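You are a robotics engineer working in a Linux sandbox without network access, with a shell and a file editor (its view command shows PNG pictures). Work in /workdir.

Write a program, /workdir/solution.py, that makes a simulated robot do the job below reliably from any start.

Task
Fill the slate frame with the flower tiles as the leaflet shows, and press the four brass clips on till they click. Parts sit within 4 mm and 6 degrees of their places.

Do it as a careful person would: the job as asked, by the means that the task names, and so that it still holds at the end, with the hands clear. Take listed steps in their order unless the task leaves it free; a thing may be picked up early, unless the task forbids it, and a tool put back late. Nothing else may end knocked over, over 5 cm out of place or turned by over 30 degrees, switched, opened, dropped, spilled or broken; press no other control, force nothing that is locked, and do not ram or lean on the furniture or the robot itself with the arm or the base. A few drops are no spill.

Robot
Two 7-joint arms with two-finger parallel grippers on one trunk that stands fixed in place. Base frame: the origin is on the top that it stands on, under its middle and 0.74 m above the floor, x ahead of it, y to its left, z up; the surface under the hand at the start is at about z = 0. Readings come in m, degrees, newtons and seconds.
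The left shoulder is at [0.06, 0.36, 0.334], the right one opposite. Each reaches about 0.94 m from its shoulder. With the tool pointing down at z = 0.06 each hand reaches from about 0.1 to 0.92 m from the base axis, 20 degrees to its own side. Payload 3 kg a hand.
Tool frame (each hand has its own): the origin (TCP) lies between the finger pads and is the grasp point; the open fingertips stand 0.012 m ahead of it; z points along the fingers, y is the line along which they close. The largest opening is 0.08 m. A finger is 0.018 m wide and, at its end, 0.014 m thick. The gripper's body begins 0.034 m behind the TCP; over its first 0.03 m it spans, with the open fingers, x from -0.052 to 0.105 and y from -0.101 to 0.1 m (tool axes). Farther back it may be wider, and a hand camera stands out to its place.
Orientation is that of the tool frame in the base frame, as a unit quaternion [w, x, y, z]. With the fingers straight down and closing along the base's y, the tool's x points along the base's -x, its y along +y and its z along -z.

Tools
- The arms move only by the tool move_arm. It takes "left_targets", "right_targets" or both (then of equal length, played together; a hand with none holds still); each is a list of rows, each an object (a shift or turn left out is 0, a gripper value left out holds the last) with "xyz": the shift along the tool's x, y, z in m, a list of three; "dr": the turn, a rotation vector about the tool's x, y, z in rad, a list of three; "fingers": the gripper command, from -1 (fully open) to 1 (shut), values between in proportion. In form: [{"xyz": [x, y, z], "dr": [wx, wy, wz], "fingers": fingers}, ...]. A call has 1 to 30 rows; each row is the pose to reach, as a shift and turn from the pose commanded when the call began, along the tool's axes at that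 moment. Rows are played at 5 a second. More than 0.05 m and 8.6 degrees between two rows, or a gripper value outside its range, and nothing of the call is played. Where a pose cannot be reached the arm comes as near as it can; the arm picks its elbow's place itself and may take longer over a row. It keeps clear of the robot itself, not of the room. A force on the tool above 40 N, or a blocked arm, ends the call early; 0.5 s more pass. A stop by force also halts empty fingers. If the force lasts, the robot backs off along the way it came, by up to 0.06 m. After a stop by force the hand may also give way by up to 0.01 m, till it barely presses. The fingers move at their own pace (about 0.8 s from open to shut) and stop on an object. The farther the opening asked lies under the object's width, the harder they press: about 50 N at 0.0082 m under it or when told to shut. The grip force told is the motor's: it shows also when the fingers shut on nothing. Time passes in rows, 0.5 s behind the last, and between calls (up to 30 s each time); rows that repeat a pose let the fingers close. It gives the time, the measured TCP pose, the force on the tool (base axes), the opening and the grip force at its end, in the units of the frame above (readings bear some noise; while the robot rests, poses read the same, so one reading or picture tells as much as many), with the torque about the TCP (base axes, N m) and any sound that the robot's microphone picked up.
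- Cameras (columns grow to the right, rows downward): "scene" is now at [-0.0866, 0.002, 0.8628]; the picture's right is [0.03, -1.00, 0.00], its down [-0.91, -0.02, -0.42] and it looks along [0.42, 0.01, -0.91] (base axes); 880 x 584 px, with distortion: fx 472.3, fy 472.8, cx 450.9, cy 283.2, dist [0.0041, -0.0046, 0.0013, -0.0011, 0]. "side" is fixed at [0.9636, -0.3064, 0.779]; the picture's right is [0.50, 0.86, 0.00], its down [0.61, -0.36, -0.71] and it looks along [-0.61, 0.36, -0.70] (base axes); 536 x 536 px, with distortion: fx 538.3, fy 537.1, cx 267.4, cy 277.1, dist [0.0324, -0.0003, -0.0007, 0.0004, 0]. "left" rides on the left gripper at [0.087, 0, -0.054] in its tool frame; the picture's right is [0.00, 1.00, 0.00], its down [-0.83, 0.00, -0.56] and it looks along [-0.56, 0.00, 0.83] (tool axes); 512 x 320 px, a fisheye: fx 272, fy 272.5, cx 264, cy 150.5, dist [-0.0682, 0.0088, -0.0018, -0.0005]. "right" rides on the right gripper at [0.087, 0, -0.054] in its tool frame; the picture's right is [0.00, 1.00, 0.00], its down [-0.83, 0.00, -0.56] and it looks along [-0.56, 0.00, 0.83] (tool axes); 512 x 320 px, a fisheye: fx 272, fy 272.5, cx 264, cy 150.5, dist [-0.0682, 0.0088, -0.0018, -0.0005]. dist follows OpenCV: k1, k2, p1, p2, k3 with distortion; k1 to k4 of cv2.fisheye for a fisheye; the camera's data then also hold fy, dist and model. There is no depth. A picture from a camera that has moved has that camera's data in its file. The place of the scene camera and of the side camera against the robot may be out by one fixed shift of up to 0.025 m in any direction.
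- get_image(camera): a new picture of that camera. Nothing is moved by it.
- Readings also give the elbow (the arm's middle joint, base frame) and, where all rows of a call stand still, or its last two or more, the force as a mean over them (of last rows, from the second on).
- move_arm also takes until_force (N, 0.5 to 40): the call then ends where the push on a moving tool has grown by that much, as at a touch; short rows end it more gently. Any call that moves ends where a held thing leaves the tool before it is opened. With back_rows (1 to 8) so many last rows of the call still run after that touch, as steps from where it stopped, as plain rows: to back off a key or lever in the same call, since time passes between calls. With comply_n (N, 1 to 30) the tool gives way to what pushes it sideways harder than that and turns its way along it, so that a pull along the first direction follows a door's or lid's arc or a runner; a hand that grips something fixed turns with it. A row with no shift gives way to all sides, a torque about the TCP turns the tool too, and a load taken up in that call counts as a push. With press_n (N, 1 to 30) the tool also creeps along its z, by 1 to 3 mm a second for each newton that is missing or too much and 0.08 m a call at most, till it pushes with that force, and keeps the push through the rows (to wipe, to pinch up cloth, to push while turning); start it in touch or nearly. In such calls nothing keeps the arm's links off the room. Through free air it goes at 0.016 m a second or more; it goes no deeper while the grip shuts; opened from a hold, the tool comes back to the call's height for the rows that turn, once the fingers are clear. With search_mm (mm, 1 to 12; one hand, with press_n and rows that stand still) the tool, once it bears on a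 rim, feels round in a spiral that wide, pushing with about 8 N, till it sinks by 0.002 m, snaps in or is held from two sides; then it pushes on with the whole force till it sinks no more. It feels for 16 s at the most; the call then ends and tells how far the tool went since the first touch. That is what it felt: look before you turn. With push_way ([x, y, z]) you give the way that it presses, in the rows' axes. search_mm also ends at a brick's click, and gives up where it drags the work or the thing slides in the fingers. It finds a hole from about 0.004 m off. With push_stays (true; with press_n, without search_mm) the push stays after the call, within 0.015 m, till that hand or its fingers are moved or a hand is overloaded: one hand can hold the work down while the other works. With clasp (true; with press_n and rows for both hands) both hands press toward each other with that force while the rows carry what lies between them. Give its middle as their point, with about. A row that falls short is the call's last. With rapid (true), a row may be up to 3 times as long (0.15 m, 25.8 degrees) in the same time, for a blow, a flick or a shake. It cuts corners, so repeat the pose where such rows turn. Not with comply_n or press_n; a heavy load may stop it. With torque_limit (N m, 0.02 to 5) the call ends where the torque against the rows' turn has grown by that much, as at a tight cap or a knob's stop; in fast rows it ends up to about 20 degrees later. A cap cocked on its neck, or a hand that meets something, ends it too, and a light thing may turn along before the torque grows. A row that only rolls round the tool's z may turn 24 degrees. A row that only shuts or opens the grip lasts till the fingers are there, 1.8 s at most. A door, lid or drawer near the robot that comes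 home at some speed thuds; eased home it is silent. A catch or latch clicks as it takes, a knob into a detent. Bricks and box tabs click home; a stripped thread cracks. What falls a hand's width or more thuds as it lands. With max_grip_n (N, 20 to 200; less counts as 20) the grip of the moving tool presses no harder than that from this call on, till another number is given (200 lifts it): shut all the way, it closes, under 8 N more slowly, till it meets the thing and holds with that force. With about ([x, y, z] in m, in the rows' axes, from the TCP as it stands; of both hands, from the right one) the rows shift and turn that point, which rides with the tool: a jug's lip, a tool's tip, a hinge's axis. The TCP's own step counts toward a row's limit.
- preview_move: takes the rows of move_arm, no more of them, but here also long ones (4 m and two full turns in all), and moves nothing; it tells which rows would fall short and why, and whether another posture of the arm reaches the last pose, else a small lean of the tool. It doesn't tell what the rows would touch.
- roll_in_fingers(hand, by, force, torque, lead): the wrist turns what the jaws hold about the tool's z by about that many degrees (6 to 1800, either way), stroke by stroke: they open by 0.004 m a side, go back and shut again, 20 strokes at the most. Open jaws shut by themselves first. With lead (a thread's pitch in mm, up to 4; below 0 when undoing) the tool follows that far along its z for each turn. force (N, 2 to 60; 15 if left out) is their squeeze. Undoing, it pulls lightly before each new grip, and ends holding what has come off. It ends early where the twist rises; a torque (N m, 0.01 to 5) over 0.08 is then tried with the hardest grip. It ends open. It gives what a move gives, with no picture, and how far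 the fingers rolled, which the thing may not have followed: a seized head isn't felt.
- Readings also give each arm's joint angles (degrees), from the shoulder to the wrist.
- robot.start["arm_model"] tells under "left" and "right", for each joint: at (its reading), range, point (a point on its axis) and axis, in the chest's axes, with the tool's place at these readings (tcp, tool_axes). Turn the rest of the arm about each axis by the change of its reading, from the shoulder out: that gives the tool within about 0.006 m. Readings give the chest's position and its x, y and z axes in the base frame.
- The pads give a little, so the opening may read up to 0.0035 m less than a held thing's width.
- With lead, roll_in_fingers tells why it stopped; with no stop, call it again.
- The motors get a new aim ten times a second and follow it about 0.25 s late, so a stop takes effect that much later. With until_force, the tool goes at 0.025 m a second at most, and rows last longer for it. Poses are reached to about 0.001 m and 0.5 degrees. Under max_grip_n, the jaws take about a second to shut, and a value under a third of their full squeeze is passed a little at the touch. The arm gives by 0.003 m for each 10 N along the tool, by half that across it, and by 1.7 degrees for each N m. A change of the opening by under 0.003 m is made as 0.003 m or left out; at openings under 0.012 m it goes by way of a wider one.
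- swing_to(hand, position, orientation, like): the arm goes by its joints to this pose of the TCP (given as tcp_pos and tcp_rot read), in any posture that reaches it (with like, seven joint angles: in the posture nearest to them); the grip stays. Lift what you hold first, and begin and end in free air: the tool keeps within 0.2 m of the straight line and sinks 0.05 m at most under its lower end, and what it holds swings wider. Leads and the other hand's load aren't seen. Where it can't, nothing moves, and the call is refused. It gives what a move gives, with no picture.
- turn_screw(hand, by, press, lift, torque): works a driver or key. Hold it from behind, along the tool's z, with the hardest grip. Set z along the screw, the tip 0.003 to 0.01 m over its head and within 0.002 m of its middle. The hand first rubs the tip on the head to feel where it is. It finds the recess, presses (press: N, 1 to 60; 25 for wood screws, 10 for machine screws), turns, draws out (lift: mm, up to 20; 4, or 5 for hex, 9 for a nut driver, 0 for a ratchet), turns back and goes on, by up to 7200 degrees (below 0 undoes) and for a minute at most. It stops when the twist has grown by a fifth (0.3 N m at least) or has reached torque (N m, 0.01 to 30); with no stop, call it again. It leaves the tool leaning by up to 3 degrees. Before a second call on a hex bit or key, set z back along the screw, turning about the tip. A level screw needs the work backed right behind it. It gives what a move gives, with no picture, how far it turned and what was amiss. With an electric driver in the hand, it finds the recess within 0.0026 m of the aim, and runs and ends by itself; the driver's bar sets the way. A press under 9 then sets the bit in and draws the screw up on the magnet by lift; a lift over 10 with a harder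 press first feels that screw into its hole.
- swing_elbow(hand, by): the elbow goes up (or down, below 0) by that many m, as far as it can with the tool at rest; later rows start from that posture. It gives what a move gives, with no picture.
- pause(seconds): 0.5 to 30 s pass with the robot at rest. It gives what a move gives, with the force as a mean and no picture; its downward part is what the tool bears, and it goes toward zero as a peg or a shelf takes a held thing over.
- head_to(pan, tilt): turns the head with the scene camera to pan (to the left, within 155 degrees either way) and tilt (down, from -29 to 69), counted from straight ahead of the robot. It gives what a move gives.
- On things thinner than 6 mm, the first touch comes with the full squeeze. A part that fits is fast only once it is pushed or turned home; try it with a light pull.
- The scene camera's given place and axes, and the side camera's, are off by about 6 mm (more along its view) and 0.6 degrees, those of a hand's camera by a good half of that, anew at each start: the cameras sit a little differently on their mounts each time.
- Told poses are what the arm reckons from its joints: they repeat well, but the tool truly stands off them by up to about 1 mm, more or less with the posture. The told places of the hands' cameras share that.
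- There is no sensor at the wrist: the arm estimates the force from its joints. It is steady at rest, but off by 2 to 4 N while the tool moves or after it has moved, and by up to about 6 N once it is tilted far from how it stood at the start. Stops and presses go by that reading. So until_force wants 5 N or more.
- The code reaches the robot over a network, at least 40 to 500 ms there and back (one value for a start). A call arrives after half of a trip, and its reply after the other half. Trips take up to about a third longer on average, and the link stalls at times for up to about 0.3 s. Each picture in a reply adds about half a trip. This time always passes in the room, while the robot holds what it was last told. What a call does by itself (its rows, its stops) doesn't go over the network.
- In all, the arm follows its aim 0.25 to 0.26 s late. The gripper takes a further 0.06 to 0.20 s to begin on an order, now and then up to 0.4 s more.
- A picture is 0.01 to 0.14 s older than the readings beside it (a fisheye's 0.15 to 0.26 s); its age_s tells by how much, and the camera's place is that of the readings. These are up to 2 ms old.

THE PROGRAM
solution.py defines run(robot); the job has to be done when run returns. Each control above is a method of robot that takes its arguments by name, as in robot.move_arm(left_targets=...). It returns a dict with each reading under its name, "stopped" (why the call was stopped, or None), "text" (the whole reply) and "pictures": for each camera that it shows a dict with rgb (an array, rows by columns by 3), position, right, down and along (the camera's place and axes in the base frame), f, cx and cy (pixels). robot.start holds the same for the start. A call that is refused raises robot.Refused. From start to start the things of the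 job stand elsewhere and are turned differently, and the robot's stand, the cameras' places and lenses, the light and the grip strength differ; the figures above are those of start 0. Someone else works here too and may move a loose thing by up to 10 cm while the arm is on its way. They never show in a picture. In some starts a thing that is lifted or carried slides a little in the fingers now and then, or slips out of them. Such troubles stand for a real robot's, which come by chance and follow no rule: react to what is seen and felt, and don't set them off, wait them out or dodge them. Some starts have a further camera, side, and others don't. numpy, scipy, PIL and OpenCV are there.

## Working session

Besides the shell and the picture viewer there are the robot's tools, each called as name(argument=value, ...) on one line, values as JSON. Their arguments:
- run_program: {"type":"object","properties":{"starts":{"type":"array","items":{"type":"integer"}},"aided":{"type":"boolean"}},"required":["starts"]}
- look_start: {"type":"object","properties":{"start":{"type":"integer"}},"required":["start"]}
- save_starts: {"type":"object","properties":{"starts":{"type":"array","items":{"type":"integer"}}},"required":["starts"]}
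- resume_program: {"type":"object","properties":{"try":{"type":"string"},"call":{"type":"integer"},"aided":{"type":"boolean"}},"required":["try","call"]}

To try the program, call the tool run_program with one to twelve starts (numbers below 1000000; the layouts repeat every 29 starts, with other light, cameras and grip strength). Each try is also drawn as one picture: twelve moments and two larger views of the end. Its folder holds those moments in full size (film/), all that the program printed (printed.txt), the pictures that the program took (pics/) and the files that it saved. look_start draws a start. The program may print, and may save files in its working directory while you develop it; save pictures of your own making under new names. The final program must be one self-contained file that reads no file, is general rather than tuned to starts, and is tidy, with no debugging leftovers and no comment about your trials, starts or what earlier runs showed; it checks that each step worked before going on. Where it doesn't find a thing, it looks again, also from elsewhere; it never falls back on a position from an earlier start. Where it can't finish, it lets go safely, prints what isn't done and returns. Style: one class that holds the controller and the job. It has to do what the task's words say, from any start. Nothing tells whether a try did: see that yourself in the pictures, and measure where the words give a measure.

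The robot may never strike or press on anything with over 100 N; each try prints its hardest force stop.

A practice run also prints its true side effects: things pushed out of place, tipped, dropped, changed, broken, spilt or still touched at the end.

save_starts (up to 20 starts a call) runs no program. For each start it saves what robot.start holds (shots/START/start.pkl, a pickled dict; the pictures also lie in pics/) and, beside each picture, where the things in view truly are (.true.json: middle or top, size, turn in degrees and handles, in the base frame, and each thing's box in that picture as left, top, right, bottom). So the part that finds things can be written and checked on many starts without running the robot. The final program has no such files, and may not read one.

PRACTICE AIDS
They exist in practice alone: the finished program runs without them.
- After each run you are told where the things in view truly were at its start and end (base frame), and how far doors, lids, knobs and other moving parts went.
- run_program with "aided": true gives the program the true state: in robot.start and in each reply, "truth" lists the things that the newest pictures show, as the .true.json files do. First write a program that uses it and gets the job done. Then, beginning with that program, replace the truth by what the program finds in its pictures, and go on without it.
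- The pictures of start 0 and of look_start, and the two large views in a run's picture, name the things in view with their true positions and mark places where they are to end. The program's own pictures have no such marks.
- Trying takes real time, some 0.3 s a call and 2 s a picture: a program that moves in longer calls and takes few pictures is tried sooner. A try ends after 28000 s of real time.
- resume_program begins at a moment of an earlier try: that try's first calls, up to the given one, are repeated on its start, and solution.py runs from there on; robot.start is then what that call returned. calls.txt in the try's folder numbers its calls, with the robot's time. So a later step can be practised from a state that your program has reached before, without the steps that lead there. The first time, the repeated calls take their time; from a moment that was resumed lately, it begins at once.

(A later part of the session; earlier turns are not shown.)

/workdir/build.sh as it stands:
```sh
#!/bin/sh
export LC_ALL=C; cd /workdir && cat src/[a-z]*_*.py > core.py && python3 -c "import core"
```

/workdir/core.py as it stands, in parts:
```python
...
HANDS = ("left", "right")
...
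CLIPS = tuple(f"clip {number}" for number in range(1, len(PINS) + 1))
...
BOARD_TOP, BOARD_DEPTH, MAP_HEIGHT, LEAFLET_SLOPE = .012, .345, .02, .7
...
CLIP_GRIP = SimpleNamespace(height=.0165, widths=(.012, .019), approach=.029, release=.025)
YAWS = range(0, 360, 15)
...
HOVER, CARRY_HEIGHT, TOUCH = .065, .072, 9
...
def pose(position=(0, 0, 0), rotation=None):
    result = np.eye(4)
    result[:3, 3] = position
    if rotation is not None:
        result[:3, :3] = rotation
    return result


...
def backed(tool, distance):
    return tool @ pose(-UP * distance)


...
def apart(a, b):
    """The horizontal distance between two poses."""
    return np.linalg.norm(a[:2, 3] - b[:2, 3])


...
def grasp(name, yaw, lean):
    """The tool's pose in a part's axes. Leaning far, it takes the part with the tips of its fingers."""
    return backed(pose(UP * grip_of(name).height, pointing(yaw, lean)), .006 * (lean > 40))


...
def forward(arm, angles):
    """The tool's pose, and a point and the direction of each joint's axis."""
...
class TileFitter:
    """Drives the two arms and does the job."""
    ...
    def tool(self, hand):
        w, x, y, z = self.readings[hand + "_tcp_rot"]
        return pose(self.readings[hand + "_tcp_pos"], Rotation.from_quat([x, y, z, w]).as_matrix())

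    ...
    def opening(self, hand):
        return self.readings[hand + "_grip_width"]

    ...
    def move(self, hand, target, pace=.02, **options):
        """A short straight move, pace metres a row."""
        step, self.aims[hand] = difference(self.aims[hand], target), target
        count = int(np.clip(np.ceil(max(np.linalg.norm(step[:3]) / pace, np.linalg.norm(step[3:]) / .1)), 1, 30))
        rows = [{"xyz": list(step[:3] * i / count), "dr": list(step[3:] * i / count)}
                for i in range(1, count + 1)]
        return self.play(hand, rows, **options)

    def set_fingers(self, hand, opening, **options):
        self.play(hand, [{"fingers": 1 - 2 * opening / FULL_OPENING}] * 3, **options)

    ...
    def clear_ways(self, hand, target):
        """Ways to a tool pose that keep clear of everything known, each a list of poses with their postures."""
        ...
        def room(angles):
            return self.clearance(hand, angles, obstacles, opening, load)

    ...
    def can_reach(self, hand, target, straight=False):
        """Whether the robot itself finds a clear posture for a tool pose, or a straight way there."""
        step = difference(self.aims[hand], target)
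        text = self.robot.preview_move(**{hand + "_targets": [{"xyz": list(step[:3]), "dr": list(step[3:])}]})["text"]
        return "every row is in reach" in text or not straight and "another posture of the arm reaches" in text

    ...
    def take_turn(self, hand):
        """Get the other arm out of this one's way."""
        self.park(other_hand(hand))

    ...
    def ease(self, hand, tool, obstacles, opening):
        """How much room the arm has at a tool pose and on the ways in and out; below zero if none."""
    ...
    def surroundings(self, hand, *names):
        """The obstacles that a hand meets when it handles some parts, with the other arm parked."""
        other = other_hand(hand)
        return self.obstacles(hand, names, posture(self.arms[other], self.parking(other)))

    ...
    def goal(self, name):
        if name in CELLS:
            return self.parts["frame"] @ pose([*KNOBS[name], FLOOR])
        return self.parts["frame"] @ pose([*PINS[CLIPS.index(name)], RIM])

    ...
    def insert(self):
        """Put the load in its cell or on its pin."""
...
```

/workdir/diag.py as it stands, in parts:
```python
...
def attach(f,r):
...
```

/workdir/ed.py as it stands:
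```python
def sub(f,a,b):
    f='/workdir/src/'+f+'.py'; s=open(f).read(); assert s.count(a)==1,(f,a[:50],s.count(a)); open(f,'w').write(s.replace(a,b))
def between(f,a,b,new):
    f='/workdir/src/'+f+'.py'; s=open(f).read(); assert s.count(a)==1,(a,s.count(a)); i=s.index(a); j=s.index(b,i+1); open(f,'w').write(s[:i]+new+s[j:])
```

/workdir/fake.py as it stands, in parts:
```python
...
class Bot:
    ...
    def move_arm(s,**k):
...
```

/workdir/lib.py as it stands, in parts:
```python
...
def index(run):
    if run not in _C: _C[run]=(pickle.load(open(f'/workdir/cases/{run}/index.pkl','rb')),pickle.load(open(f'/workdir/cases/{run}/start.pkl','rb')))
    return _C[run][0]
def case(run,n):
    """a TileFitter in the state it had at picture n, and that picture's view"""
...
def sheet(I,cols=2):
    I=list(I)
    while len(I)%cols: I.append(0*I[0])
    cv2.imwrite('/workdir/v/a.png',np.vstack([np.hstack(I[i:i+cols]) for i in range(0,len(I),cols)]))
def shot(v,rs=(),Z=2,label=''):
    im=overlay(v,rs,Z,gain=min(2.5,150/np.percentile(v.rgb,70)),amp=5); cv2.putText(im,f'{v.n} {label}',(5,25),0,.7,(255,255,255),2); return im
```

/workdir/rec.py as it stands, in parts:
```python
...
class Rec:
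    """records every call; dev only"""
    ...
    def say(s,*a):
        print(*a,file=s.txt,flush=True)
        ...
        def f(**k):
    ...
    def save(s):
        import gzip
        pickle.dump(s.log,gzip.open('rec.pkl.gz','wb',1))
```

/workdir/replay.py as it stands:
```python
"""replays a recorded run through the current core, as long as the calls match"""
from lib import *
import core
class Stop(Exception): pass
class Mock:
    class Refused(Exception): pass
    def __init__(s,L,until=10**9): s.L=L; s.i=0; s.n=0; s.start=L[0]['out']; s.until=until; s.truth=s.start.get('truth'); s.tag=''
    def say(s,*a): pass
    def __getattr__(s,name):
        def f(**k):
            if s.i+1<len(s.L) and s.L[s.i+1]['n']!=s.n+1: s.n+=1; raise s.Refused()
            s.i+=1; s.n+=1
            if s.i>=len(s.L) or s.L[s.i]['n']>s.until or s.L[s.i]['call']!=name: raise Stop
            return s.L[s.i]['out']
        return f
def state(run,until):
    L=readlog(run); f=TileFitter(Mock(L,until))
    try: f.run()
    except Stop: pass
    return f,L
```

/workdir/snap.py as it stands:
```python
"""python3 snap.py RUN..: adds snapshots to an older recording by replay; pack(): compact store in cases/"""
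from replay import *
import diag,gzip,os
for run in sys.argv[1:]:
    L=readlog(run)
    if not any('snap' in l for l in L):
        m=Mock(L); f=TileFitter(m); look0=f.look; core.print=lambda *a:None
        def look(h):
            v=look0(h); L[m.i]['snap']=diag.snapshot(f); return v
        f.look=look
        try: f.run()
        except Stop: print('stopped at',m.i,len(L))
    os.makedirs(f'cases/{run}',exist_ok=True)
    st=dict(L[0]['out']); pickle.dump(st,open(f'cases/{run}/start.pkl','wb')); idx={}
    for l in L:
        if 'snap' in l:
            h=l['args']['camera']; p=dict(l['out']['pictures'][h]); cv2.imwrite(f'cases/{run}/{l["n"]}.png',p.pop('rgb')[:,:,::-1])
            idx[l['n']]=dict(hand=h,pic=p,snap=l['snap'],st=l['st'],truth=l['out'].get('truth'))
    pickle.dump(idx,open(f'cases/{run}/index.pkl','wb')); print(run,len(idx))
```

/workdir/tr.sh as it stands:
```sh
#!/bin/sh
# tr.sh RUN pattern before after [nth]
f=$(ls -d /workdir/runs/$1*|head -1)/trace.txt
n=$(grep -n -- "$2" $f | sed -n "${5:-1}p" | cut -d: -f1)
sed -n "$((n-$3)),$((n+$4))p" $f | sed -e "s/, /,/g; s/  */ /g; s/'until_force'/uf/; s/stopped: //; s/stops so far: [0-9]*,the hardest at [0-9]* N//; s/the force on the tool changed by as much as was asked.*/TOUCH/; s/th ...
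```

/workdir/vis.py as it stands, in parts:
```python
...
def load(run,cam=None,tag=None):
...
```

View /workdir/v/a.png

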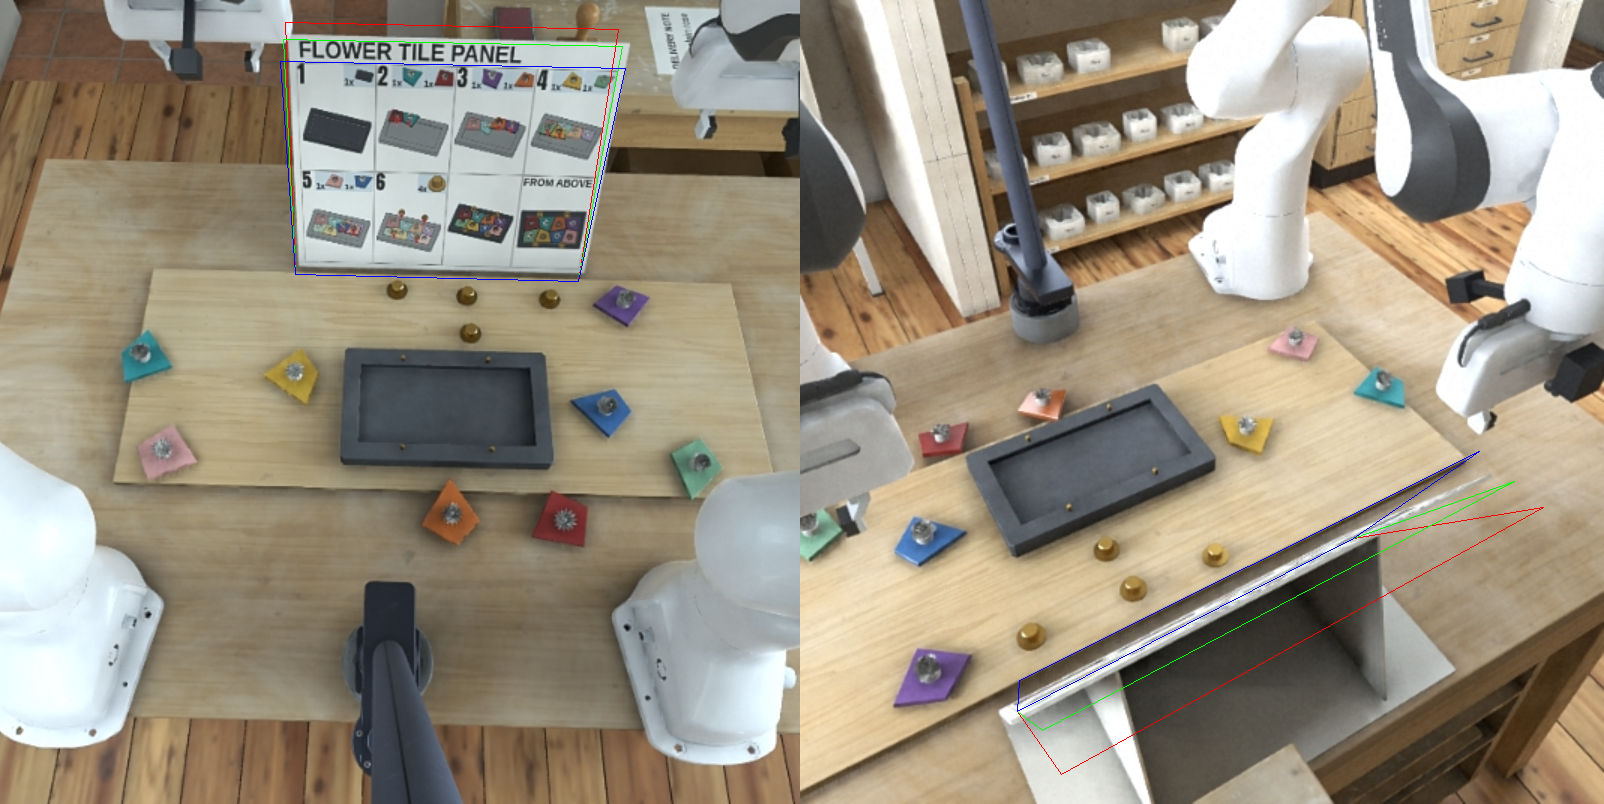

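```bash
cd /workdir
cat > e1.py <<'E'
from ed import sub
sub('a_head','''BOARD_TOP, BOARD_DEPTH, MAP_HEIGHT, LEAFLET_SLOPE = .012, .345, .02, .7
''','''BOARD_TOP, BOARD_DEPTH, MAP_HEIGHT = .012, .345, .02
# The hands keep in front of a plane that leans back less than the leaflet does, or above its top.
LEAFLET_SLOPE, LEAFLET_TOP = .42, .29
''')
sub('d_control','''        gaps.append(((LEAFLET_SLOPE * z - x) / np.hypot(1, LEAFLET_SLOPE) - rounded[:, 3]).min())
''','''        before = (LEAFLET_SLOPE * z - x) / np.hypot(1, LEAFLET_SLOPE)
        gaps.append((np.maximum(before, z - LEAFLET_TOP) - rounded[:, 3]).min())
''')
sub('d_control','''        needed = min(.015, .7 * room(first), .7 * room(last), room(first) - .001)
        lowest = min(self.tool(hand)[2, 3], target[2, 3]) - .012
''','''        ends = np.array([self.tool(hand)[:3, 3], target[:3, 3]])
        at_ends = np.array([min(.7 * room(first), room(first) - .001), .7 * room(last)])

        def is_clear(angles):
            spot = forward(arm, angles)[0][:3, 3]
            needed = min(.015, *(at_ends + .1 * np.maximum(np.linalg.norm(ends - spot, axis=1) - .04, 0)))
            return spot[2] > ends[:, 2].min() - .012 and room(angles) >= needed

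''')
sub('d_control','''            if all(room(angles) >= needed and forward(arm, angles)[0][2, 3] > lowest for angles in way):''','''            if all(map(is_clear, way)):''')
sub('f_job','''            self.take_turn(way[0])
            if self.can_reach(way[0], self.parts[name] @ grasp(name, *way[1:])):
                return way''','''            hand, tool = way[0], self.parts[name] @ grasp(name, *way[1:])
            self.take_turn(hand)
            if self.can_reach(hand, tool) and any(self.clear_ways(hand, backed(tool, HOVER))):
                return way''')
E
python3 e1.py && ./build.sh; cat fake.py; python3 -c "
import pickle,glob
import numpy as np
P=np.array([pickle.load(open(f,'rb'))[h+'_tcp_pos'] for f in glob.glob('shots/*/start.pkl') for h in ('left','right')]); print(P.min(0),P.max(0))"
```

```text
"""kinematic stand-in for robot + vision: tests planning and job logic. python3 fake.py seed0 seed1 [trouble]"""
from w5 import *
import core,collections,traceback
core.fleck_contrast=lambda v,f:.2
class Bot:
    class Refused(Exception): pass
    def __init__(s,f,rng,trouble): s.f=f; s.T={k:v.copy() for k,v in f.parts.items()}; s.held=None; s.rng=rng; s.trouble=trouble; s.n=0; s.cmd={h:f.tool(h) for h in HANDS}; s.inframe={}; s.swings=0
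    def say(s,*a): pass
    def out(s,h,T,q=None,**k):
        s.n+=1; f=s.f
        if q is None: q=posture(f.arms[h],T)
        if q is None: q=f.angles(h); print('   (no posture)',T[:3,3])
        x,y,z,w=Rotation.from_matrix(T[:3,:3]).as_quat(); s.cmd[h]=T
        r={h+'_joint angles':np.degrees(q),h+'_tcp_pos':T[:3,3],h+'_tcp_rot':[w,x,y,z],'stopped':None,**k}
        if s.held and s.held[0]==h:
            s.T[s.held[1]]=T@s.held[2]
            if s.held[1]=='frame':
                p=s.T['frame']; s.T['frame']=level([*p[:2,3],.012],yaw_of(p)); s.T.update({n:s.T['frame']@o for n,o in s.inframe.items()})
            elif T[2,3]>.085 and s.rng.random()<.02*s.trouble:
                n=s.held[1]; s.held=None; s.scatter(n); r.update({h+'_grip_width':0.,'stopped':'left'})
        return r
    def scatter(s,n):
        p=s.T[n]
        for i in range(300):
            c=level([*(p[:2,3]+s.rng.uniform(-.07,.07,2)*(1+i/50)),.012],yaw_of(p)+s.rng.uniform(-40,40))
            B=part_balls(kind_of(n),c); O=np.vstack([part_balls(kind_of(m),q) for m,q in s.T.items() if m!=n and not(n=='frame' and m in s.inframe)])
            if cdist(B[:,:2],O[:,:2]).min()>.015 and .2<c[0,3] and B[:,0].max()<.54 and (n=='frame' or outside(OUTLINES['frame'],apply(inverse(s.T['frame']),c[:3,3]))>0) and all(np.hypot(B[:,0]-.06,B[:,1]-y).min()>.09 for y in(.36,-.36)):
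                s.T[n]=c; s.T.update({m:s.T['frame']@o for m,o in s.inframe.items()}); return
        if n!='frame': s.T[n]=level([.45,.4,.012])
    def swing_to(s,hand,position,orientation,like):
        w,x,y,z=orientation; s.swings+=1
        if not s.held and s.rng.random()<.008*s.trouble:
            n=s.rng.choice([n for n in s.T if n not in s.inframe]+['frame']*2); s.scatter(str(n))
        return s.out(hand,pose(position,Rotation.from_quat([x,y,z,w]).as_matrix()),np.radians(like))
    def preview_move(s,**k): return {'text':'every row is in reach'}
    def move_arm(s,**k):
        h='left' if 'left_targets' in k else 'right'; row=k[h+'_targets'][-1]; T=nudged(s.cmd[h],np.r_[row.get('xyz',[0]*3),row.get('dr',[0]*3)]); e={}
        if 'fingers' in row:
            w=(1-row['fingers'])*.04; e={h+'_grip_width':w,h+'_grasp_force':30*(w==0)}
            if w==0 and not s.held:
                for n,p in s.T.items():
                    if n!='frame' and np.linalg.norm(apply(p,UP*grip_of(n).height)-T[:3,3])<.009 and not(n in CLIPS and n in s.inframe): s.held=(h,n,inverse(T)@p); s.inframe.pop(n,None); e[h+'_grip_width']=.025 if n in CELLS else .016
                if not s.held and np.linalg.norm(apply(s.T['frame'],at_height(PINS,RIM+.015))-T[:3,3],axis=1).min()<.005: s.held=(h,'frame',inverse(T)@s.T['frame']); e[h+'_grip_width']=.006
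            elif w>0 and s.held and s.held[0]==h:
                n=s.held[1]; s.held=None; p=s.T[n]
                if n!='frame':
                    loc=inverse(s.T['frame'])@p; inside=outside(OUTLINES['frame'],loc[:3,3])<0
                    s.T[n]=level([*p[:2,3],.012+inside*(FLOOR if n in CELLS else RIM)],yaw_of(p))
                    if inside: s.inframe[n]=inverse(s.T['frame'])@s.T[n]
        elif s.held and s.held[0]==h and s.held[1]!='frame':
            n=s.held[1]; p=T@s.held[2]; inside=outside(OUTLINES['frame'],apply(inverse(s.T['frame']),p[:3,3]))<0
            floor=.012+inside*(FLOOR if n in CELLS else RIM)+.008*(inside and s.rng.random()<.1*s.trouble)
            if p[2,3]<floor and T[2,3]<s.cmd[h][2,3]:
                T=raised(T,floor-p[2,3]); e['stopped']='touch'
                if n in CLIPS and inside and 'until_force' not in k: e['heard']='snap'
        return {**s.out(h,T),**e} if not(s.held is None and 'fingers' not in row and False) else None
class Fit(TileFitter):
    def look(s,h): return SimpleNamespace(hand=h,tool=s.tool(h),camera=s.tool(h)@s.told_mounts[h])
    def truth(s,name):
        T=s.robot.T
        if name not in CLIPS: return T[name]
        return min((T[c] for c in CLIPS),key=lambda p:apart(p,s.parts[name]))
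    def survey(s,names):
        for h in HANDS:
            if len(s.overview(h,(0,0)))<2: print('   (overview short)')
        s.parts.update({n:s.robot.T[n] for n in names if n not in CLIPS})
        s.parts.update(zip([n for n in names if n in CLIPS],[s.robot.T[c] for c in CLIPS if c not in s.robot.inframe])); s.pair_clips()
    def calibrate(s,h):
        v=s.circle_frame(h)
        if len(v)<3: raise Setback('few views %s %d'%(h,len(v)))
        s.place_frame(s.robot.T['frame']); return v
    def find_again(s,name,views):
        last=s.parts[name]; s.parts[name]=s.truth(name)
        if apart(last,s.parts[name])>.015: raise Setback('moved')
    def measure_load(s,*a): s.check_grip(); return s.load.held,1.
    def follow_frame(s,view):
        last=s.parts['frame']; s.place_frame(s.robot.T['frame'])
        if apart(last,s.parts['frame'])>.015: s.ready=False; s.lift(view.hand); raise Setback('frame moved')
    def is_seated(s,name,views,play=0): s.parts[name]=s.robot.T[name]; return np.linalg.norm(difference(s.goal(name),s.robot.T[name]))<.01
def trial(seed,trouble):
    f=layout(seed%29); f.__class__=Fit; rng=np.random.default_rng(seed)
    for n in TILE_ORDER+CLIPS:
        if n not in f.parts: f.parts[n]=level([.45,0,.012]); b=Bot(f,rng,0); b.scatter(n); f.parts[n]=b.T[n]
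    f.robot=Bot(f,rng,trouble); f.parts={}; said=[]; core.print=lambda a:said.append(a); t=time.process_time()
    try: f.run()
    except Exception: traceback.print_exc()
    print(seed,'calls',f.robot.n,'drags',f.drags,'%.0fs'%(time.process_time()-t),'; '.join(k+(' x%d'%v)*(v>1) for k,v in collections.Counter(said).items()).replace('All tiles and clips are fitted.','OK'),flush=True); return f
if __name__=='__main__':
    for seed in range(int(sys.argv[1]),int(sys.argv[2])): trial(seed,float(sys.argv[3]) if len(sys.argv)>3 else 0)
[ 0.4119 -0.5183  0.2548] [0.6697 0.488  0.3642]
```

```bash
cd /workdir && export OMP_NUM_THREADS=1; (python3 fake.py 0 15 > f1.txt 2>&1 &) ; python3 fake.py 15 29 > f2.txt 2>&1; sleep 20; cat f1.txt f2.txt | cut -c1-160
```

```text
0 calls 328 drags 0 16s OK
1 calls 364 drags 0 17s OK
2 calls 300 drags 0 14s OK
3 calls 317 drags 0 16s OK
4 calls 320 drags 0 18s OK
5 calls 301 drags 0 15s OK
6 calls 420 drags 0 22s OK
7 calls 350 drags 0 19s OK
8 calls 448 drags 1 24s OK
9 calls 293 drags 0 14s OK
10 calls 366 drags 1 17s OK
11 calls 300 drags 0 15s OK
12 calls 335 drags 0 20s OK
13 calls 352 drags 1 19s OK
15 calls 320 drags 0 18s OK
16 calls 346 drags 0 19s OK
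17 calls 329 drags 0 20s OK
18 calls 332 drags 0 18s OK
19 calls 313 drags 0 16s OK
20 calls 305 drags 0 15s OK
21 calls 360 drags 1 18s OK
22 calls 373 drags 1 19s OK
23 calls 281 drags 0 13s OK
24 calls 336 drags 1 15s OK
25 calls 294 drags 0 14s OK
26 calls 286 drags 0 15s OK
27 calls 360 drags 0 22s OK
28 calls 307 drags 0 18s OK
```

```bash
cd /workdir && tail -1 f1.txt; cat > solution.py <<'E'
import numpy as np
from scipy.spatial.transform import Rotation
def run(robot):
    s=robot.start; w,x,y,z=s['right_tcp_rot']; R=Rotation.from_quat([x,y,z,w]).as_matrix(); p0=np.array(s['right_tcp_pos']); d=np.array([.96,-.28,0])
    out=[]
    for i in range(20):
        r=robot.move_arm(right_targets=[{'xyz':list(R.T@d*.001*k)} for k in (1,2)])
        p=np.array(r['right_tcp_pos'])-p0; F=np.array(r['right_contact_force'])
        out.append('%.1f:%.0f/%.0f'%(p@d*1e3,-F@d,F[2]))
        if r['stopped']: out.append('STOP')
    print(' '.join(out))
E
```

```text
14 calls 367 drags 1 16s OK
```

resume_program(try="029_start80", call=49, aided=true)

```text
start 80: the program ran to its end; ended at 116 s after 20 calls; force stops 1, the hardest at 40 N; side effects: panel frame is still touched; picture: runs/030_start80/film.png
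truly, at the start (base frame, m): slate frame middle [0.24, -0.15, 0.028], turned 119.0 degrees; green flower tile middle [0.201, -0.535, 0.026], turned -55.0 degrees; yellow flower tile middle [0.476, 0.013, 0.026], turned -144.0 degrees; blue flower tile middle [0.363, -0.374, 0.028], turned 0.0 degrees; pink flower tile middle [0.226, 0.192, 0.026], turned 144.0 degrees; red flower tile middle [0.193, -0.416, 0.022], turned -163.0 degrees; teal flower tile middle [0.385, 0.183, 0.028], turned -51.0 degrees; orange flower tile middle [0.174, 0.052, 0.014], turned 1.0 degrees; purple flower tile middle [0.383, -0.558, 0.028], turned -173.0 degrees; brass clip middle [0.491, -0.102, 0.02], turned -67.0 degrees; brass clip middle [0.517, -0.208, 0.02], turned 144.0 degrees; brass clip middle [0.445, -0.319, 0.02], turned -156.0 degrees; brass clip middle [0.478, -0.159, 0.02], turned 91.0 degrees; tile panel leaflet middle [0.658, -0.123, 0.133], turned -89.0 degrees; panel ware board middle [0.375, -0.17, 0.006], turned -90.0 degrees
truly, at the end (base frame, m): slate frame middle [0.268, -0.156, 0.028], turned 117.0 degrees; green flower tile middle [0.201, -0.535, 0.026], turned -55.0 degrees; yellow flower tile middle [0.477, 0.012, 0.026], turned -144.0 degrees; blue flower tile middle [0.365, -0.374, 0.028], turned 0.0 degrees; pink flower tile middle [0.227, 0.192, 0.026], turned 144.0 degrees; red flower tile middle [0.194, -0.416, 0.022], turned -163.0 degrees; teal flower tile middle [0.387, 0.182, 0.028], turned -51.0 degrees; orange flower tile middle [0.174, 0.052, 0.014], turned 1.0 degrees; purple flower tile middle [0.384, -0.559, 0.028], turned -173.0 degrees; brass clip middle [0.492, -0.102, 0.02], turned -67.0 degrees; brass clip middle [0.518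, -0.208, 0.02], turned 144.0 degrees; brass clip middle [0.446, -0.319, 0.02], turned -156.0 degrees; brass clip middle [0.479, -0.159, 0.02], turned 91.0 degrees; panel ware board middle [0.376, -0.17, 0.006], turned -90.0 degrees; tile panel leaflet middle [0.658, -0.123, 0.133], turned -89.0 degrees
0.1:6/2 0.1:12/4 2.0:13/4 3.5:14/4 5.6:14/4 7.7:14/4 9.5:14/3 11.4:13/4 13.4:14/2 15.7:14/2 17.1:14/3 20.0:13/3 21.3:14/4 23.0:15/4 24.5:-1/0 STOP 24.5:3/1 24.6:8/2 24.6:15/4 27.1:14/3 29.0:14/4
```

```bash
cd /workdir && cat > e1.py <<'E'
from ed import sub
sub('f_job','''        self.move(hand, end, .0025, until_force=32)
''','''        while apart(start, end) > .005:
            self.move(hand, end, .0025, until_force=32)
            start = self.tool(hand) if apart(start, self.tool(hand)) > .004 else end
''')
sub('f_job','''        """Push the clip in the hand ever harder, till it clicks."""
        for _ in range(12):
            if self.load.clicked or self.move(hand, backed(self.aims[hand], -.002), .001)["stopped"]:
                break
''','''        """Push the clip in the hand ever harder till it clicks, giving way to the sides."""
        for _ in range(12):
            aside = np.multiply(self.readings[hand + "_contact_force"], (.0001, .0001, 0))
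            if self.load.clicked or self.move(hand, pose(aside) @ backed(self.aims[hand], -.002), .001)["stopped"]:
                break
''')
E
python3 e1.py && ./build.sh; W=150 ./tr.sh 029_start80 "slipped" 5 1 1; W=150 ./tr.sh 029_start80 "otherwise" 5 1 1; grep -n "" runs/027_start40/calls.txt | head -0; cat rec.py
```

```text
521 986.1 move_ r [0.2304,0.196,0.0364] F [1.7,1.0,0.4] w 0.0443 0.2 {uf: 12} 
522 987.6 move_ r [0.2303,0.1959,0.0364] F [1.8,1.2,0.3] w 0.0274 51.8 
pic 523
# take 0.5s pink sup 0.97 held [ 0.15 0.76 24.4 ] head 89.3 tilt 0.2 ERR [2.2 0.4 0.5] dyaw 0.3 tilt 0/0
524 989.8 move_ r [0.2304,0.1956,0.0856] F [1.5,0.7,-1.3] w 0.0 34.4  | stopped in row 7 (right hand): the held thing left the tool; the commanded pos
PRINT pink: it slipped out of the fingers
525 991.1 move_ r [0.2308,0.1956,0.1159] F [2.0,0.0,-1.5] w 0.0 35.6 
445 851.3 move_ r [-0.2026,-0.6747,0.2596] F [2.5,0.6,-0.3] w 0.0439 0.0 
446 854.8 swing r [0.1954,-0.5764,0.0908] F [1.4,-0.3,0.3] w 0.0439 0.1 
pic 447
# find_again 0.2s green lastsup 1.00 ERR [ 0.7 -0.2 0. ] dyaw 0.0 tilt 0/0
# take diag AttributeError("'NoneType' object has no attribute 'name'")
PRINT green: it lies otherwise than was thought
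448 856.9 move_ r [0.1955,-0.5764,0.0908] F [1.3,-0.3,0.4] w 0.0799 0.0 
import pickle,numpy as np
class Rec:
    """records every call; dev only"""
    def __init__(s,robot):
        s.r=robot; s.start=robot.start; s.Refused=robot.Refused; s.log=[]; s.st=dict(robot.start); s.tag=''; s.truth=robot.start.get('truth'); s.txt=open('trace.txt','w'); s.n=0
        s.log.append(dict(call='start',out=dict(robot.start),tag='',n=0))
    def say(s,*a):
        print(*a,file=s.txt,flush=True)
    def __getattr__(s,name):
        def f(**k):
            s.n+=1
            try: o=getattr(s.r,name)(**k)
            except s.Refused as e:
                s.say(s.n,name,'REFUSED',str(e)[:200]); raise
            if o.get('truth'): s.truth=o['truth']
            if name=='get_image': s.say('pic',s.n)
            if name not in('get_image','preview_move'):
                s.st.update(o)
                h=k.get('hand') or ('left' if 'left_targets' in k else 'right')
                extra=[l for l in o['text'].split('\n') if not l.startswith(('time_s','left_','right_','chest','head','left joints','right joints','truth'))]
                s.say(s.n,o['time_s'],name[:5],h[0],o[h+'_tcp_pos'],'F',o[h+'_contact_force'],'w',o[h+'_grip_width'],o[h+'_grasp_force'],{a:b for a,b in k.items() if a not in('left_targets','right_targets','hand','position','orientation','like')} or '',' | '.join(extra)[:300])
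            s.log.append(dict(call=name,args=k,out=o,tag=s.tag,n=s.n,st={a:b for a,b in s.st.items() if a not in('pictures','truth','text','arm_model')}))
            return o
        return f
    def save(s):
        import gzip
        pickle.dump(s.log,gzip.open('rec.pkl.gz','wb',1))
```

```bash
cd /workdir && cat > dropper.py <<'E'
import sys; sys.path.insert(0,'/workdir')
import importlib, traceback, builtins, time, numpy as np
import core; importlib.reload(core)
from rec import Rec
import diag
def run(robot):
    """dev only: opens the fingers at random moments of a carry, to practise the recovery"""
    r=Rec(robot); f=core.TileFitter(r); core.print=lambda *a:(r.say('PRINT',*a),builtins.print(*a))
    diag.attach(f,r); rng=np.random.default_rng(int(abs(robot.start['left_tcp_pos'][0])*1e4)); left=[3,3]
    leg=f.swing_leg
    def swing_leg(hand,target,angles):
        ok=leg(hand,target,angles)
        k=f.load and int(f.load.name in core.CLIPS)
        if ok and f.load and f.load.hand==hand and left[k] and rng.random()<(.2,.35)[k]:
            left[k]-=1; f.set_fingers(hand,f.opening(hand)+.012); f.set_fingers(hand,0.); r.say('DROP',f.load.name,f.tool(hand)[:3,3]*1e3)
        return ok
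    f.swing_leg=swing_leg
    core.GOES_IN_ALL=9; core.GOES_IN_A_ROW=9
    try: f.run()
    except Exception: r.say(traceback.format_exc()); print(traceback.format_exc()[-600:])
    finally: r.save()
E
cp dropper.py solution.py
```

```text
(no output)
```

run_program(starts=[61,63,69,70], aided=true)

```text
start 61: the program ran to its end; ended at 1789 s after 971 calls; force stops 0; side effects: none; picture: runs/031_start61/film.png
truly, at the start (base frame, m): slate frame middle [0.32, -0.02, 0.028], turned -90.0 degrees; green flower tile middle [0.259, -0.389, 0.028], turned 22.0 degrees; yellow flower tile middle [0.369, 0.175, 0.026], turned -125.0 degrees; blue flower tile middle [0.363, -0.224, 0.028], turned 0.0 degrees; pink flower tile middle [0.239, 0.379, 0.026], turned 48.0 degrees; red flower tile middle [0.245, -0.211, 0.026], turned -142.0 degrees; teal flower tile middle [0.472, 0.266, 0.028], turned -11.0 degrees; orange flower tile middle [0.182, -0.026, 0.014], turned 79.0 degrees; purple flower tile middle [0.376, -0.427, 0.028], turned 164.0 degrees; brass clip middle [0.497, -0.234, 0.02], turned 174.0 degrees; brass clip middle [0.44, -0.016, 0.02], turned 151.0 degrees; brass clip middle [0.501, 0.108, 0.02], turned 176.0 degrees; brass clip middle [0.489, -0.175, 0.02], turned 34.0 degrees; tile panel leaflet middle [0.652, -0.02, 0.133], turned -90.0 degrees; panel ware board middle [0.375, -0.02, 0.006], turned -90.0 degrees; ink pad middle [0.888, -0.12, 0.147], turned 0.0 degrees
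truly, at the end (base frame, m): slate frame middle [0.32, -0.02, 0.028], turned -90.0 degrees; green flower tile middle [0.295, 0.059, 0.044], turned -91.0 degrees; yellow flower tile middle [0.295, 0.005, 0.042], turned -90.0 degrees; blue flower tile middle [0.295, -0.05, 0.044], turned -90.0 degrees; pink flower tile middle [0.296, -0.102, 0.042], turned -90.0 degrees; red flower tile middle [0.343, 0.059, 0.042], turned -90.0 degrees; teal flower tile middle [0.344, 0.006, 0.044], turned -90.0 degrees; orange flower tile middle [0.344, -0.049, 0.042], turned -89.0 degrees; purple flower tile middle [0.347, -0.102, 0.044], turned -90.0 degrees; brass clip middle [0.255, 0.035, 0.045], turned -20.0 degrees; brass clip middle [0.384, 0.036, 0.046], turned -30.0 degrees; brass clip middle [0.256, -0.077, 0.045], turned -112.0 degrees; brass clip middle [0.384, -0.076, 0.045], turned -25.0 degrees
purple: it slipped out of the fingers
orange: it slipped out of the fingers
green: it slipped out of the fingers
clip 1: it slipped out of the fingers
clip 1: no hand has room to take it
clip 1: no hand has room to take it
clip 1: no hand has room to take it
clip 1: no hand has room to take it
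clip 1: no hand has room to take it
clip 1: no hand has room to take it
clip 1: no hand has room to take it
clip 1: no hand has room to take it
clip 3: it slipped out of the fingers
clip 3: it slipped out of the fingers
clip 3: no hand has room to take it
clip 3: the grasp missed
clip 3: it isn't where it was
clip 3: no hand has room to take it
clip 3: it isn't where it was
Not done: clip 1

start 63: the program ran to its end; ended at 1420 s after 746 calls; force stops 0; side effects: none; picture: runs/031_start63/film.png
truly, at the start (base frame, m): slate frame middle [0.302, -0.068, 0.028], turned -92.0 degrees; green flower tile middle [0.216, -0.42, 0.028], turned 52.0 degrees; yellow flower tile middle [0.479, 0.073, 0.026], turned -21.0 degrees; blue flower tile middle [0.34, -0.273, 0.028], turned -2.0 degrees; pink flower tile middle [0.236, 0.326, 0.026], turned 125.0 degrees; red flower tile middle [0.237, -0.274, 0.026], turned -112.0 degrees; teal flower tile middle [0.368, 0.197, 0.028], turned 164.0 degrees; orange flower tile middle [0.208, 0.154, 0.026], turned 132.0 degrees; purple flower tile middle [0.379, -0.425, 0.028], turned -36.0 degrees; brass clip middle [0.464, -0.222, 0.02], turned 9.0 degrees; brass clip middle [0.454, -0.154, 0.02], turned 51.0 degrees; brass clip middle [0.469, -0.031, 0.02], turned -35.0 degrees; brass clip middle [0.475, -0.282, 0.02], turned 142.0 degrees; tile panel leaflet middle [0.658, -0.074, 0.133], turned -89.0 degrees; panel ware board middle [0.357, -0.069, 0.006], turned -92.0 degrees; ink pad middle [0.888, -0.17, 0.147], turned 0.0 degrees
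truly, at the end (base frame, m): slate frame middle [0.302, -0.068, 0.028], turned -92.0 degrees; green flower tile middle [0.281, 0.014, 0.044], turned -91.0 degrees; yellow flower tile middle [0.278, -0.039, 0.042], turned -92.0 degrees; blue flower tile middle [0.276, -0.095, 0.044], turned -92.0 degrees; pink flower tile middle [0.275, -0.148, 0.042], turned -92.0 degrees; red flower tile middle [0.328, 0.013, 0.042], turned -92.0 degrees; teal flower tile middle [0.327, -0.04, 0.044], turned -92.0 degrees; orange flower tile middle [0.326, -0.095, 0.042], turned -91.0 degrees; purple flower tile middle [0.326, -0.15, 0.044], turned -92.0 degrees; brass clip middle [0.236, -0.122, 0.045], turned 163.0 degrees; brass clip middle [0.364, -0.125, 0.045], turned 81.0 degrees; brass clip middle [0.368, -0.013, 0.045], turned -67.0 degrees; brass clip middle [0.24, -0.01, 0.045], turned 97.0 degrees
teal: it lies otherwise than was thought
teal: it slipped out of the fingers
orange: it slipped out of the fingers
yellow: it slipped out of the fingers
pink: it slipped out of the fingers
clip 2: it slipped out of the fingers
All tiles and clips are fitted.

start 69: the program ran to its end; ended at 1871 s after 977 calls; force stops 0; side effects: none; picture: runs/031_start69/film.png
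truly, at the start (base frame, m): slate frame middle [0.32, -0.07, 0.028], turned -90.0 degrees; green flower tile middle [0.227, -0.394, 0.028], turned -79.0 degrees; yellow flower tile middle [0.369, 0.125, 0.026], turned -125.0 degrees; blue flower tile middle [0.434, -0.269, 0.028], turned -179.0 degrees; pink flower tile middle [0.2, 0.24, 0.024], turned -127.0 degrees; red flower tile middle [0.261, -0.278, 0.026], turned -110.0 degrees; teal flower tile middle [0.378, 0.322, 0.028], turned -73.0 degrees; orange flower tile middle [0.192, 0.127, 0.022], turned 107.0 degrees; purple flower tile middle [0.41, -0.443, 0.028], turned 43.0 degrees; brass clip middle [0.45, 0.13, 0.02], turned 138.0 degrees; brass clip middle [0.512, -0.129, 0.02], turned -5.0 degrees; brass clip middle [0.52, 0.064, 0.02], turned 177.0 degrees; brass clip middle [0.454, 0.077, 0.02], turned -110.0 degrees; tile panel leaflet middle [0.652, -0.07, 0.133], turned -90.0 degrees; panel ware board middle [0.375, -0.07, 0.006], turned -90.0 degrees; rubber stamp middle [0.848, -0.26, 0.179], turned -90.0 degrees
truly, at the end (base frame, m): slate frame middle [0.32, -0.07, 0.028], turned -90.0 degrees; green flower tile middle [0.296, 0.008, 0.044], turned -90.0 degrees; yellow flower tile middle [0.296, -0.045, 0.042], turned -90.0 degrees; blue flower tile middle [0.296, -0.1, 0.044], turned -90.0 degrees; pink flower tile middle [0.295, -0.151, 0.042], turned -90.0 degrees; red flower tile middle [0.342, 0.01, 0.042], turned -90.0 degrees; teal flower tile middle [0.345, -0.044, 0.044], turned -90.0 degrees; orange flower tile middle [0.344, -0.1, 0.042], turned -89.0 degrees; purple flower tile middle [0.348, -0.152, 0.044], turned -90.0 degrees; brass clip middle [0.256, -0.014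, 0.045], turned -132.0 degrees; brass clip middle [0.384, -0.126, 0.046], turned -177.0 degrees; brass clip middle [0.256, -0.126, 0.045], turned -180.0 degrees; brass clip middle [0.38, -0.017, 0.05], turned 173.0 degrees
red: it slipped out of the fingers
orange: it slipped out of the fingers
purple: it isn't in its place
clip 1: it slipped out of the fingers
clip 1: no hand has room to take it
clip 1: no hand has room to take it
clip 1: no hand has room to take it
clip 1: no hand has room to take it
clip 1: no hand has room to take it
clip 1: no hand has room to take it
clip 1: no hand has room to take it
clip 1: no hand has room to take it
clip 2: it slipped out of the fingers
clip 2: no hand has room to take it
clip 2: no hand has room to take it
clip 2: no hand has room to take it
clip 2: no hand has room to take it
clip 2: no hand has room to take it
clip 2: no hand has room to take it
clip 2: no hand has room to take it
clip 2: no hand has room to take it
clip 4: it slipped out of the fingers
clip 4: no hand has room to take it
clip 4: no hand has room to take it
clip 4: no hand has room to take it
Not done: clip 1, clip 2

start 70: the program ran to its end; ended at 1347 s after 744 calls; force stops 0; side effects: none; picture: runs/031_start70/film.png
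truly, at the start (base frame, m): slate frame middle [0.32, -0.12, 0.028], turned -90.0 degrees; green flower tile middle [0.242, -0.446, 0.028], turned 51.0 degrees; yellow flower tile middle [0.49, 0.07, 0.026], turned -153.0 degrees; blue flower tile middle [0.468, -0.305, 0.028], turned -22.0 degrees; pink flower tile middle [0.258, 0.232, 0.026], turned -135.0 degrees; red flower tile middle [0.168, -0.148, 0.014], turned 163.0 degrees; teal flower tile middle [0.456, 0.222, 0.028], turned 47.0 degrees; orange flower tile middle [0.177, 0.028, 0.021], turned -52.0 degrees; purple flower tile middle [0.39, -0.467, 0.028], turned 52.0 degrees; brass clip middle [0.409, 0.074, 0.02], turned 2.0 degrees; brass clip middle [0.37, -0.338, 0.02], turned -164.0 degrees; brass clip middle [0.325, 0.092, 0.02], turned -78.0 degrees; brass clip middle [0.495, -0.205, 0.02], turned 132.0 degrees; tile panel leaflet middle [0.656, -0.083, 0.133], turned -89.0 degrees; rubber stamp middle [0.848, -0.31, 0.179], turned -90.0 degrees; panel ware board middle [0.375, -0.12, 0.006], turned -90.0 degrees
truly, at the end (base frame, m): slate frame middle [0.32, -0.12, 0.028], turned -90.0 degrees; green flower tile middle [0.297, -0.039, 0.044], turned -90.0 degrees; yellow flower tile middle [0.296, -0.094, 0.042], turned -90.0 degrees; blue flower tile middle [0.296, -0.148, 0.044], turned -90.0 degrees; pink flower tile middle [0.295, -0.2, 0.042], turned -90.0 degrees; red flower tile middle [0.344, -0.039, 0.042], turned -90.0 degrees; teal flower tile middle [0.344, -0.092, 0.044], turned -90.0 degrees; orange flower tile middle [0.344, -0.148, 0.042], turned -90.0 degrees; purple flower tile middle [0.347, -0.201, 0.044], turned -90.0 degrees; brass clip middle [0.384, -0.064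, 0.045], turned -28.0 degrees; brass clip middle [0.267, -0.165, 0.048], turned -177.0 degrees; brass clip middle [0.256, -0.064, 0.045], turned 44.0 degrees; brass clip middle [0.384, -0.176, 0.045], turned 116.0 degrees
orange: it slipped out of the fingers
orange: it slipped out of the fingers
green: it slipped out of the fingers
clip 4: it slipped out of the fingers
clip 4: no hand has room to take it
clip 4: no hand has room to take it
clip 4: no hand has room to take it
clip 4: it lies otherwise than was thought
clip 4: no hand has room to take it
clip 4: no hand has room to take it
clip 4: the grasp missed
clip 4: no hand has room to take it
Not done: clip 4
```

```bash
cd /workdir; for s in 61 69 70 63; do python3 snap.py 031_start$s | tail -1; grep -E "^DROP|^#   clip|^PRINT clip|^plan clip" runs/031_start$s/trace.txt | sed 's/  */ /g' | awk '/DROP/{d=1} d' | grep -A100 "DROP clip" | awk '!/^#/ || / [3-9][0-9]\.\] | [2][0-9]\.\] |MISSING/' | uniq | cut -c1-110 | awk '!s[$0]++' | head -24; done
```

```text
031_start61 244
DROP clip 1 [383. 37. 88.6]
PRINT clip 1: it slipped out of the fingers
PRINT clip 1: no hand has room to take it
plan clip 2 ('left', 330, 0)
plan clip 3 ('left', 0, 0)
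DROP clip 3 [499.4 107.2 130.9]
PRINT clip 3: it slipped out of the fingers
plan clip 3 ('left', 345, 0)
DROP clip 3 [497.4 115.1 130.9]
PRINT clip 3: no hand has room to take it
# clip 3 [506. 110. 20.] ERR [-3.9 -0.5 5.5] dyaw 0.0 tilt 0/117
plan clip 3 ('right', 0, 0)
PRINT clip 3: the grasp missed
PRINT clip 3: it isn't where it was
# clip 1 [383. 35. 36.] ERR [-1. -1. -2.] dyaw 0.0 tilt 0/0
# clip 1 [383. 35. 36.] ERR [-0.8 -1.5 -2. ] dyaw 0.0 tilt 0/0
# clip 3 [277. -14. 36.] ERR [-107.1 -49.6 -2. ] dyaw 0.0 tilt 0/0
plan clip 3 ('right', 75, 0)
plan clip 3 ('left', 15, 0)
plan clip 4 ('left', 180, 0)
031_start69 244
DROP clip 1 [382.2 -15.2 88.6]
PRINT clip 1: it slipped out of the fingers
PRINT clip 1: no hand has room to take it
plan clip 2 ('left', 0, 0)
DROP clip 2 [ 382.9 -127.1 88.2]
PRINT clip 2: it slipped out of the fingers
PRINT clip 2: no hand has room to take it
plan clip 3 ('right', 0, 0)
plan clip 4 ('left', 0, 0)
DROP clip 4 [ 255.2 -126. 113.8]
PRINT clip 4: it slipped out of the fingers
# clip 2 [ 384. -126. 36.] ERR [ 0.1 -0.3 -2. ] dyaw 0.0 tilt 0/0
PRINT clip 4: no hand has room to take it
# clip 2 [ 384. -126. 36.] ERR [-0.2 -0.2 -2. ] dyaw 0.0 tilt 0/0
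# clip 4 [ 256. -127. 36.] ERR [-0.3 -0.9 -2. ] dyaw 0.0 tilt 0/0
031_start70 186
DROP clip 4 [ 256.8 -176. 113.2]
DROP clip 4 [ 257.3 -176.2 88.4]
PRINT clip 4: it slipped out of the fingers
PRINT clip 4: no hand has room to take it
# clip 4 [ 262. -171. 28.] ERR [ -5.1 -3.9 -13. ] dyaw 0.0 tilt 0/21
# clip 4 [ 263. -170. 36.] ERR [-3.6 -2.7 -5. ] dyaw 0.0 tilt 0/21
plan clip 4 ('left', 0, 0)
PRINT clip 4: it lies otherwise than was thought
# clip 4 [ 263. -170. 36.] ERR [-3.8 -2.7 -5. ] dyaw 0.0 tilt 0/21
plan clip 4 ('left', 180, 0)
PRINT clip 4: the grasp missed
031_start63 166
DROP clip 2 [ 364. -124.1 89.2]
PRINT clip 2: it slipped out of the fingers
# clip 2 [ 364. -125. 36.] ERR [-1.2 0.2 -2. ] dyaw 0.0 tilt 0/0
plan clip 2 ('left', 180, 0)
plan clip 3 ('right', 135, 0)
plan clip 4 ('left', 15, 0)
```

```bash
cd /workdir && cat > e7.py <<'E'
from lib import *
I=[]
for run in ('031_start61','031_start69','031_start70'):
    ix=index(run); ns=[n for n,c in ix.items() if 'inspect' in c['snap']['stack']]
    f,v=case(run,ns[-3]); I.append(shot(v,Z=2)[40:560,150:850])
    print(run,[(t['centre'],t['tilt']) for t in v.truth if 'clip' in t['name']])
    g=f.goal('clip 1'); f.parts['clip 1']=g
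    for nm in CLIPS: print(nm,max(f.ease(h,f.goal(nm)@grasp(nm,y,0),f.surroundings(h,nm),CLIP_GRIP.approach) for h in HANDS for y in YAWS).round(4),max(f.ease(h,f.goal(nm)@grasp(nm,y,0),f.surroundings(h,nm),CLIP_GRIP.release) for h in HANDS for y in YAWS).round(4),end='; ')
    print()
sheet(I,3)
E
python3 e7.py; grep -n "DROP clip 1" -A70 runs/031_start61/trace.txt | grep "#" | cut -c1-120 | head -12
```

```text
031_start61 [([0.497, -0.234, 0.02], 0), ([0.384, 0.036, 0.046], 0), ([0.501, 0.108, 0.02], 0), ([0.489, -0.175, 0.02], 0)]
clip 1 0.0036 0.0036; clip 2 0.0036 0.0036; clip 3 0.0036 0.0036; clip 4 0.0035 0.0035; 
031_start69 [([0.45, 0.13, 0.02], 0), ([0.512, -0.129, 0.02], 0), ([0.52, 0.064, 0.02], 0), ([0.38, -0.017, 0.05], 26)]
clip 1 0.0035 0.0035; clip 2 0.0035 0.0035; clip 3 0.0036 0.0036; clip 4 0.0035 0.0035; 
031_start70 [([0.384, -0.064, 0.045], 0), ([0.267, -0.167, 0.049], 21), ([0.256, -0.064, 0.045], 0), ([0.384, -0.176, 0.045], 0)]
clip 1 0.0036 0.0036; clip 2 0.0035 0.0035; clip 3 0.0035 0.0035; clip 4 0.0035 0.0035; 
690-# follow_frame 0.0s sup 1.00 doubt [0.18 0.12 0.1 ] at [319.08 -20.11] -90.27 ERR [-0.9 -0.1  0.5] dyaw -0.3 tilt 0/
715-# survey 1.3s foot 0.558
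716-#   clip 1 [387.  27.  12.] ERR [  2.8  -8.8 -26. ] dyaw 0.0 tilt 0/0
717-#   clip 2 [ 488. -177.   12.] ERR [-1.  -2.4  0. ] dyaw 0.0 tilt 0/0
718-#   clip 3 [500. 106.  12.] ERR [-0.9 -2.3  0. ] dyaw 0.0 tilt 0/0
719-#   clip 4 [ 496. -236.   12.] ERR [-1.2 -1.7  0. ] dyaw 0.0 tilt 0/0
720-# plan 1.5s clip 1
733-# follow_frame 0.0s sup 1.00 doubt [0.18 0.12 0.1 ] at [319.14 -19.81] -90.27 ERR [-0.9  0.2  0.5] dyaw -0.3 tilt 0/
```

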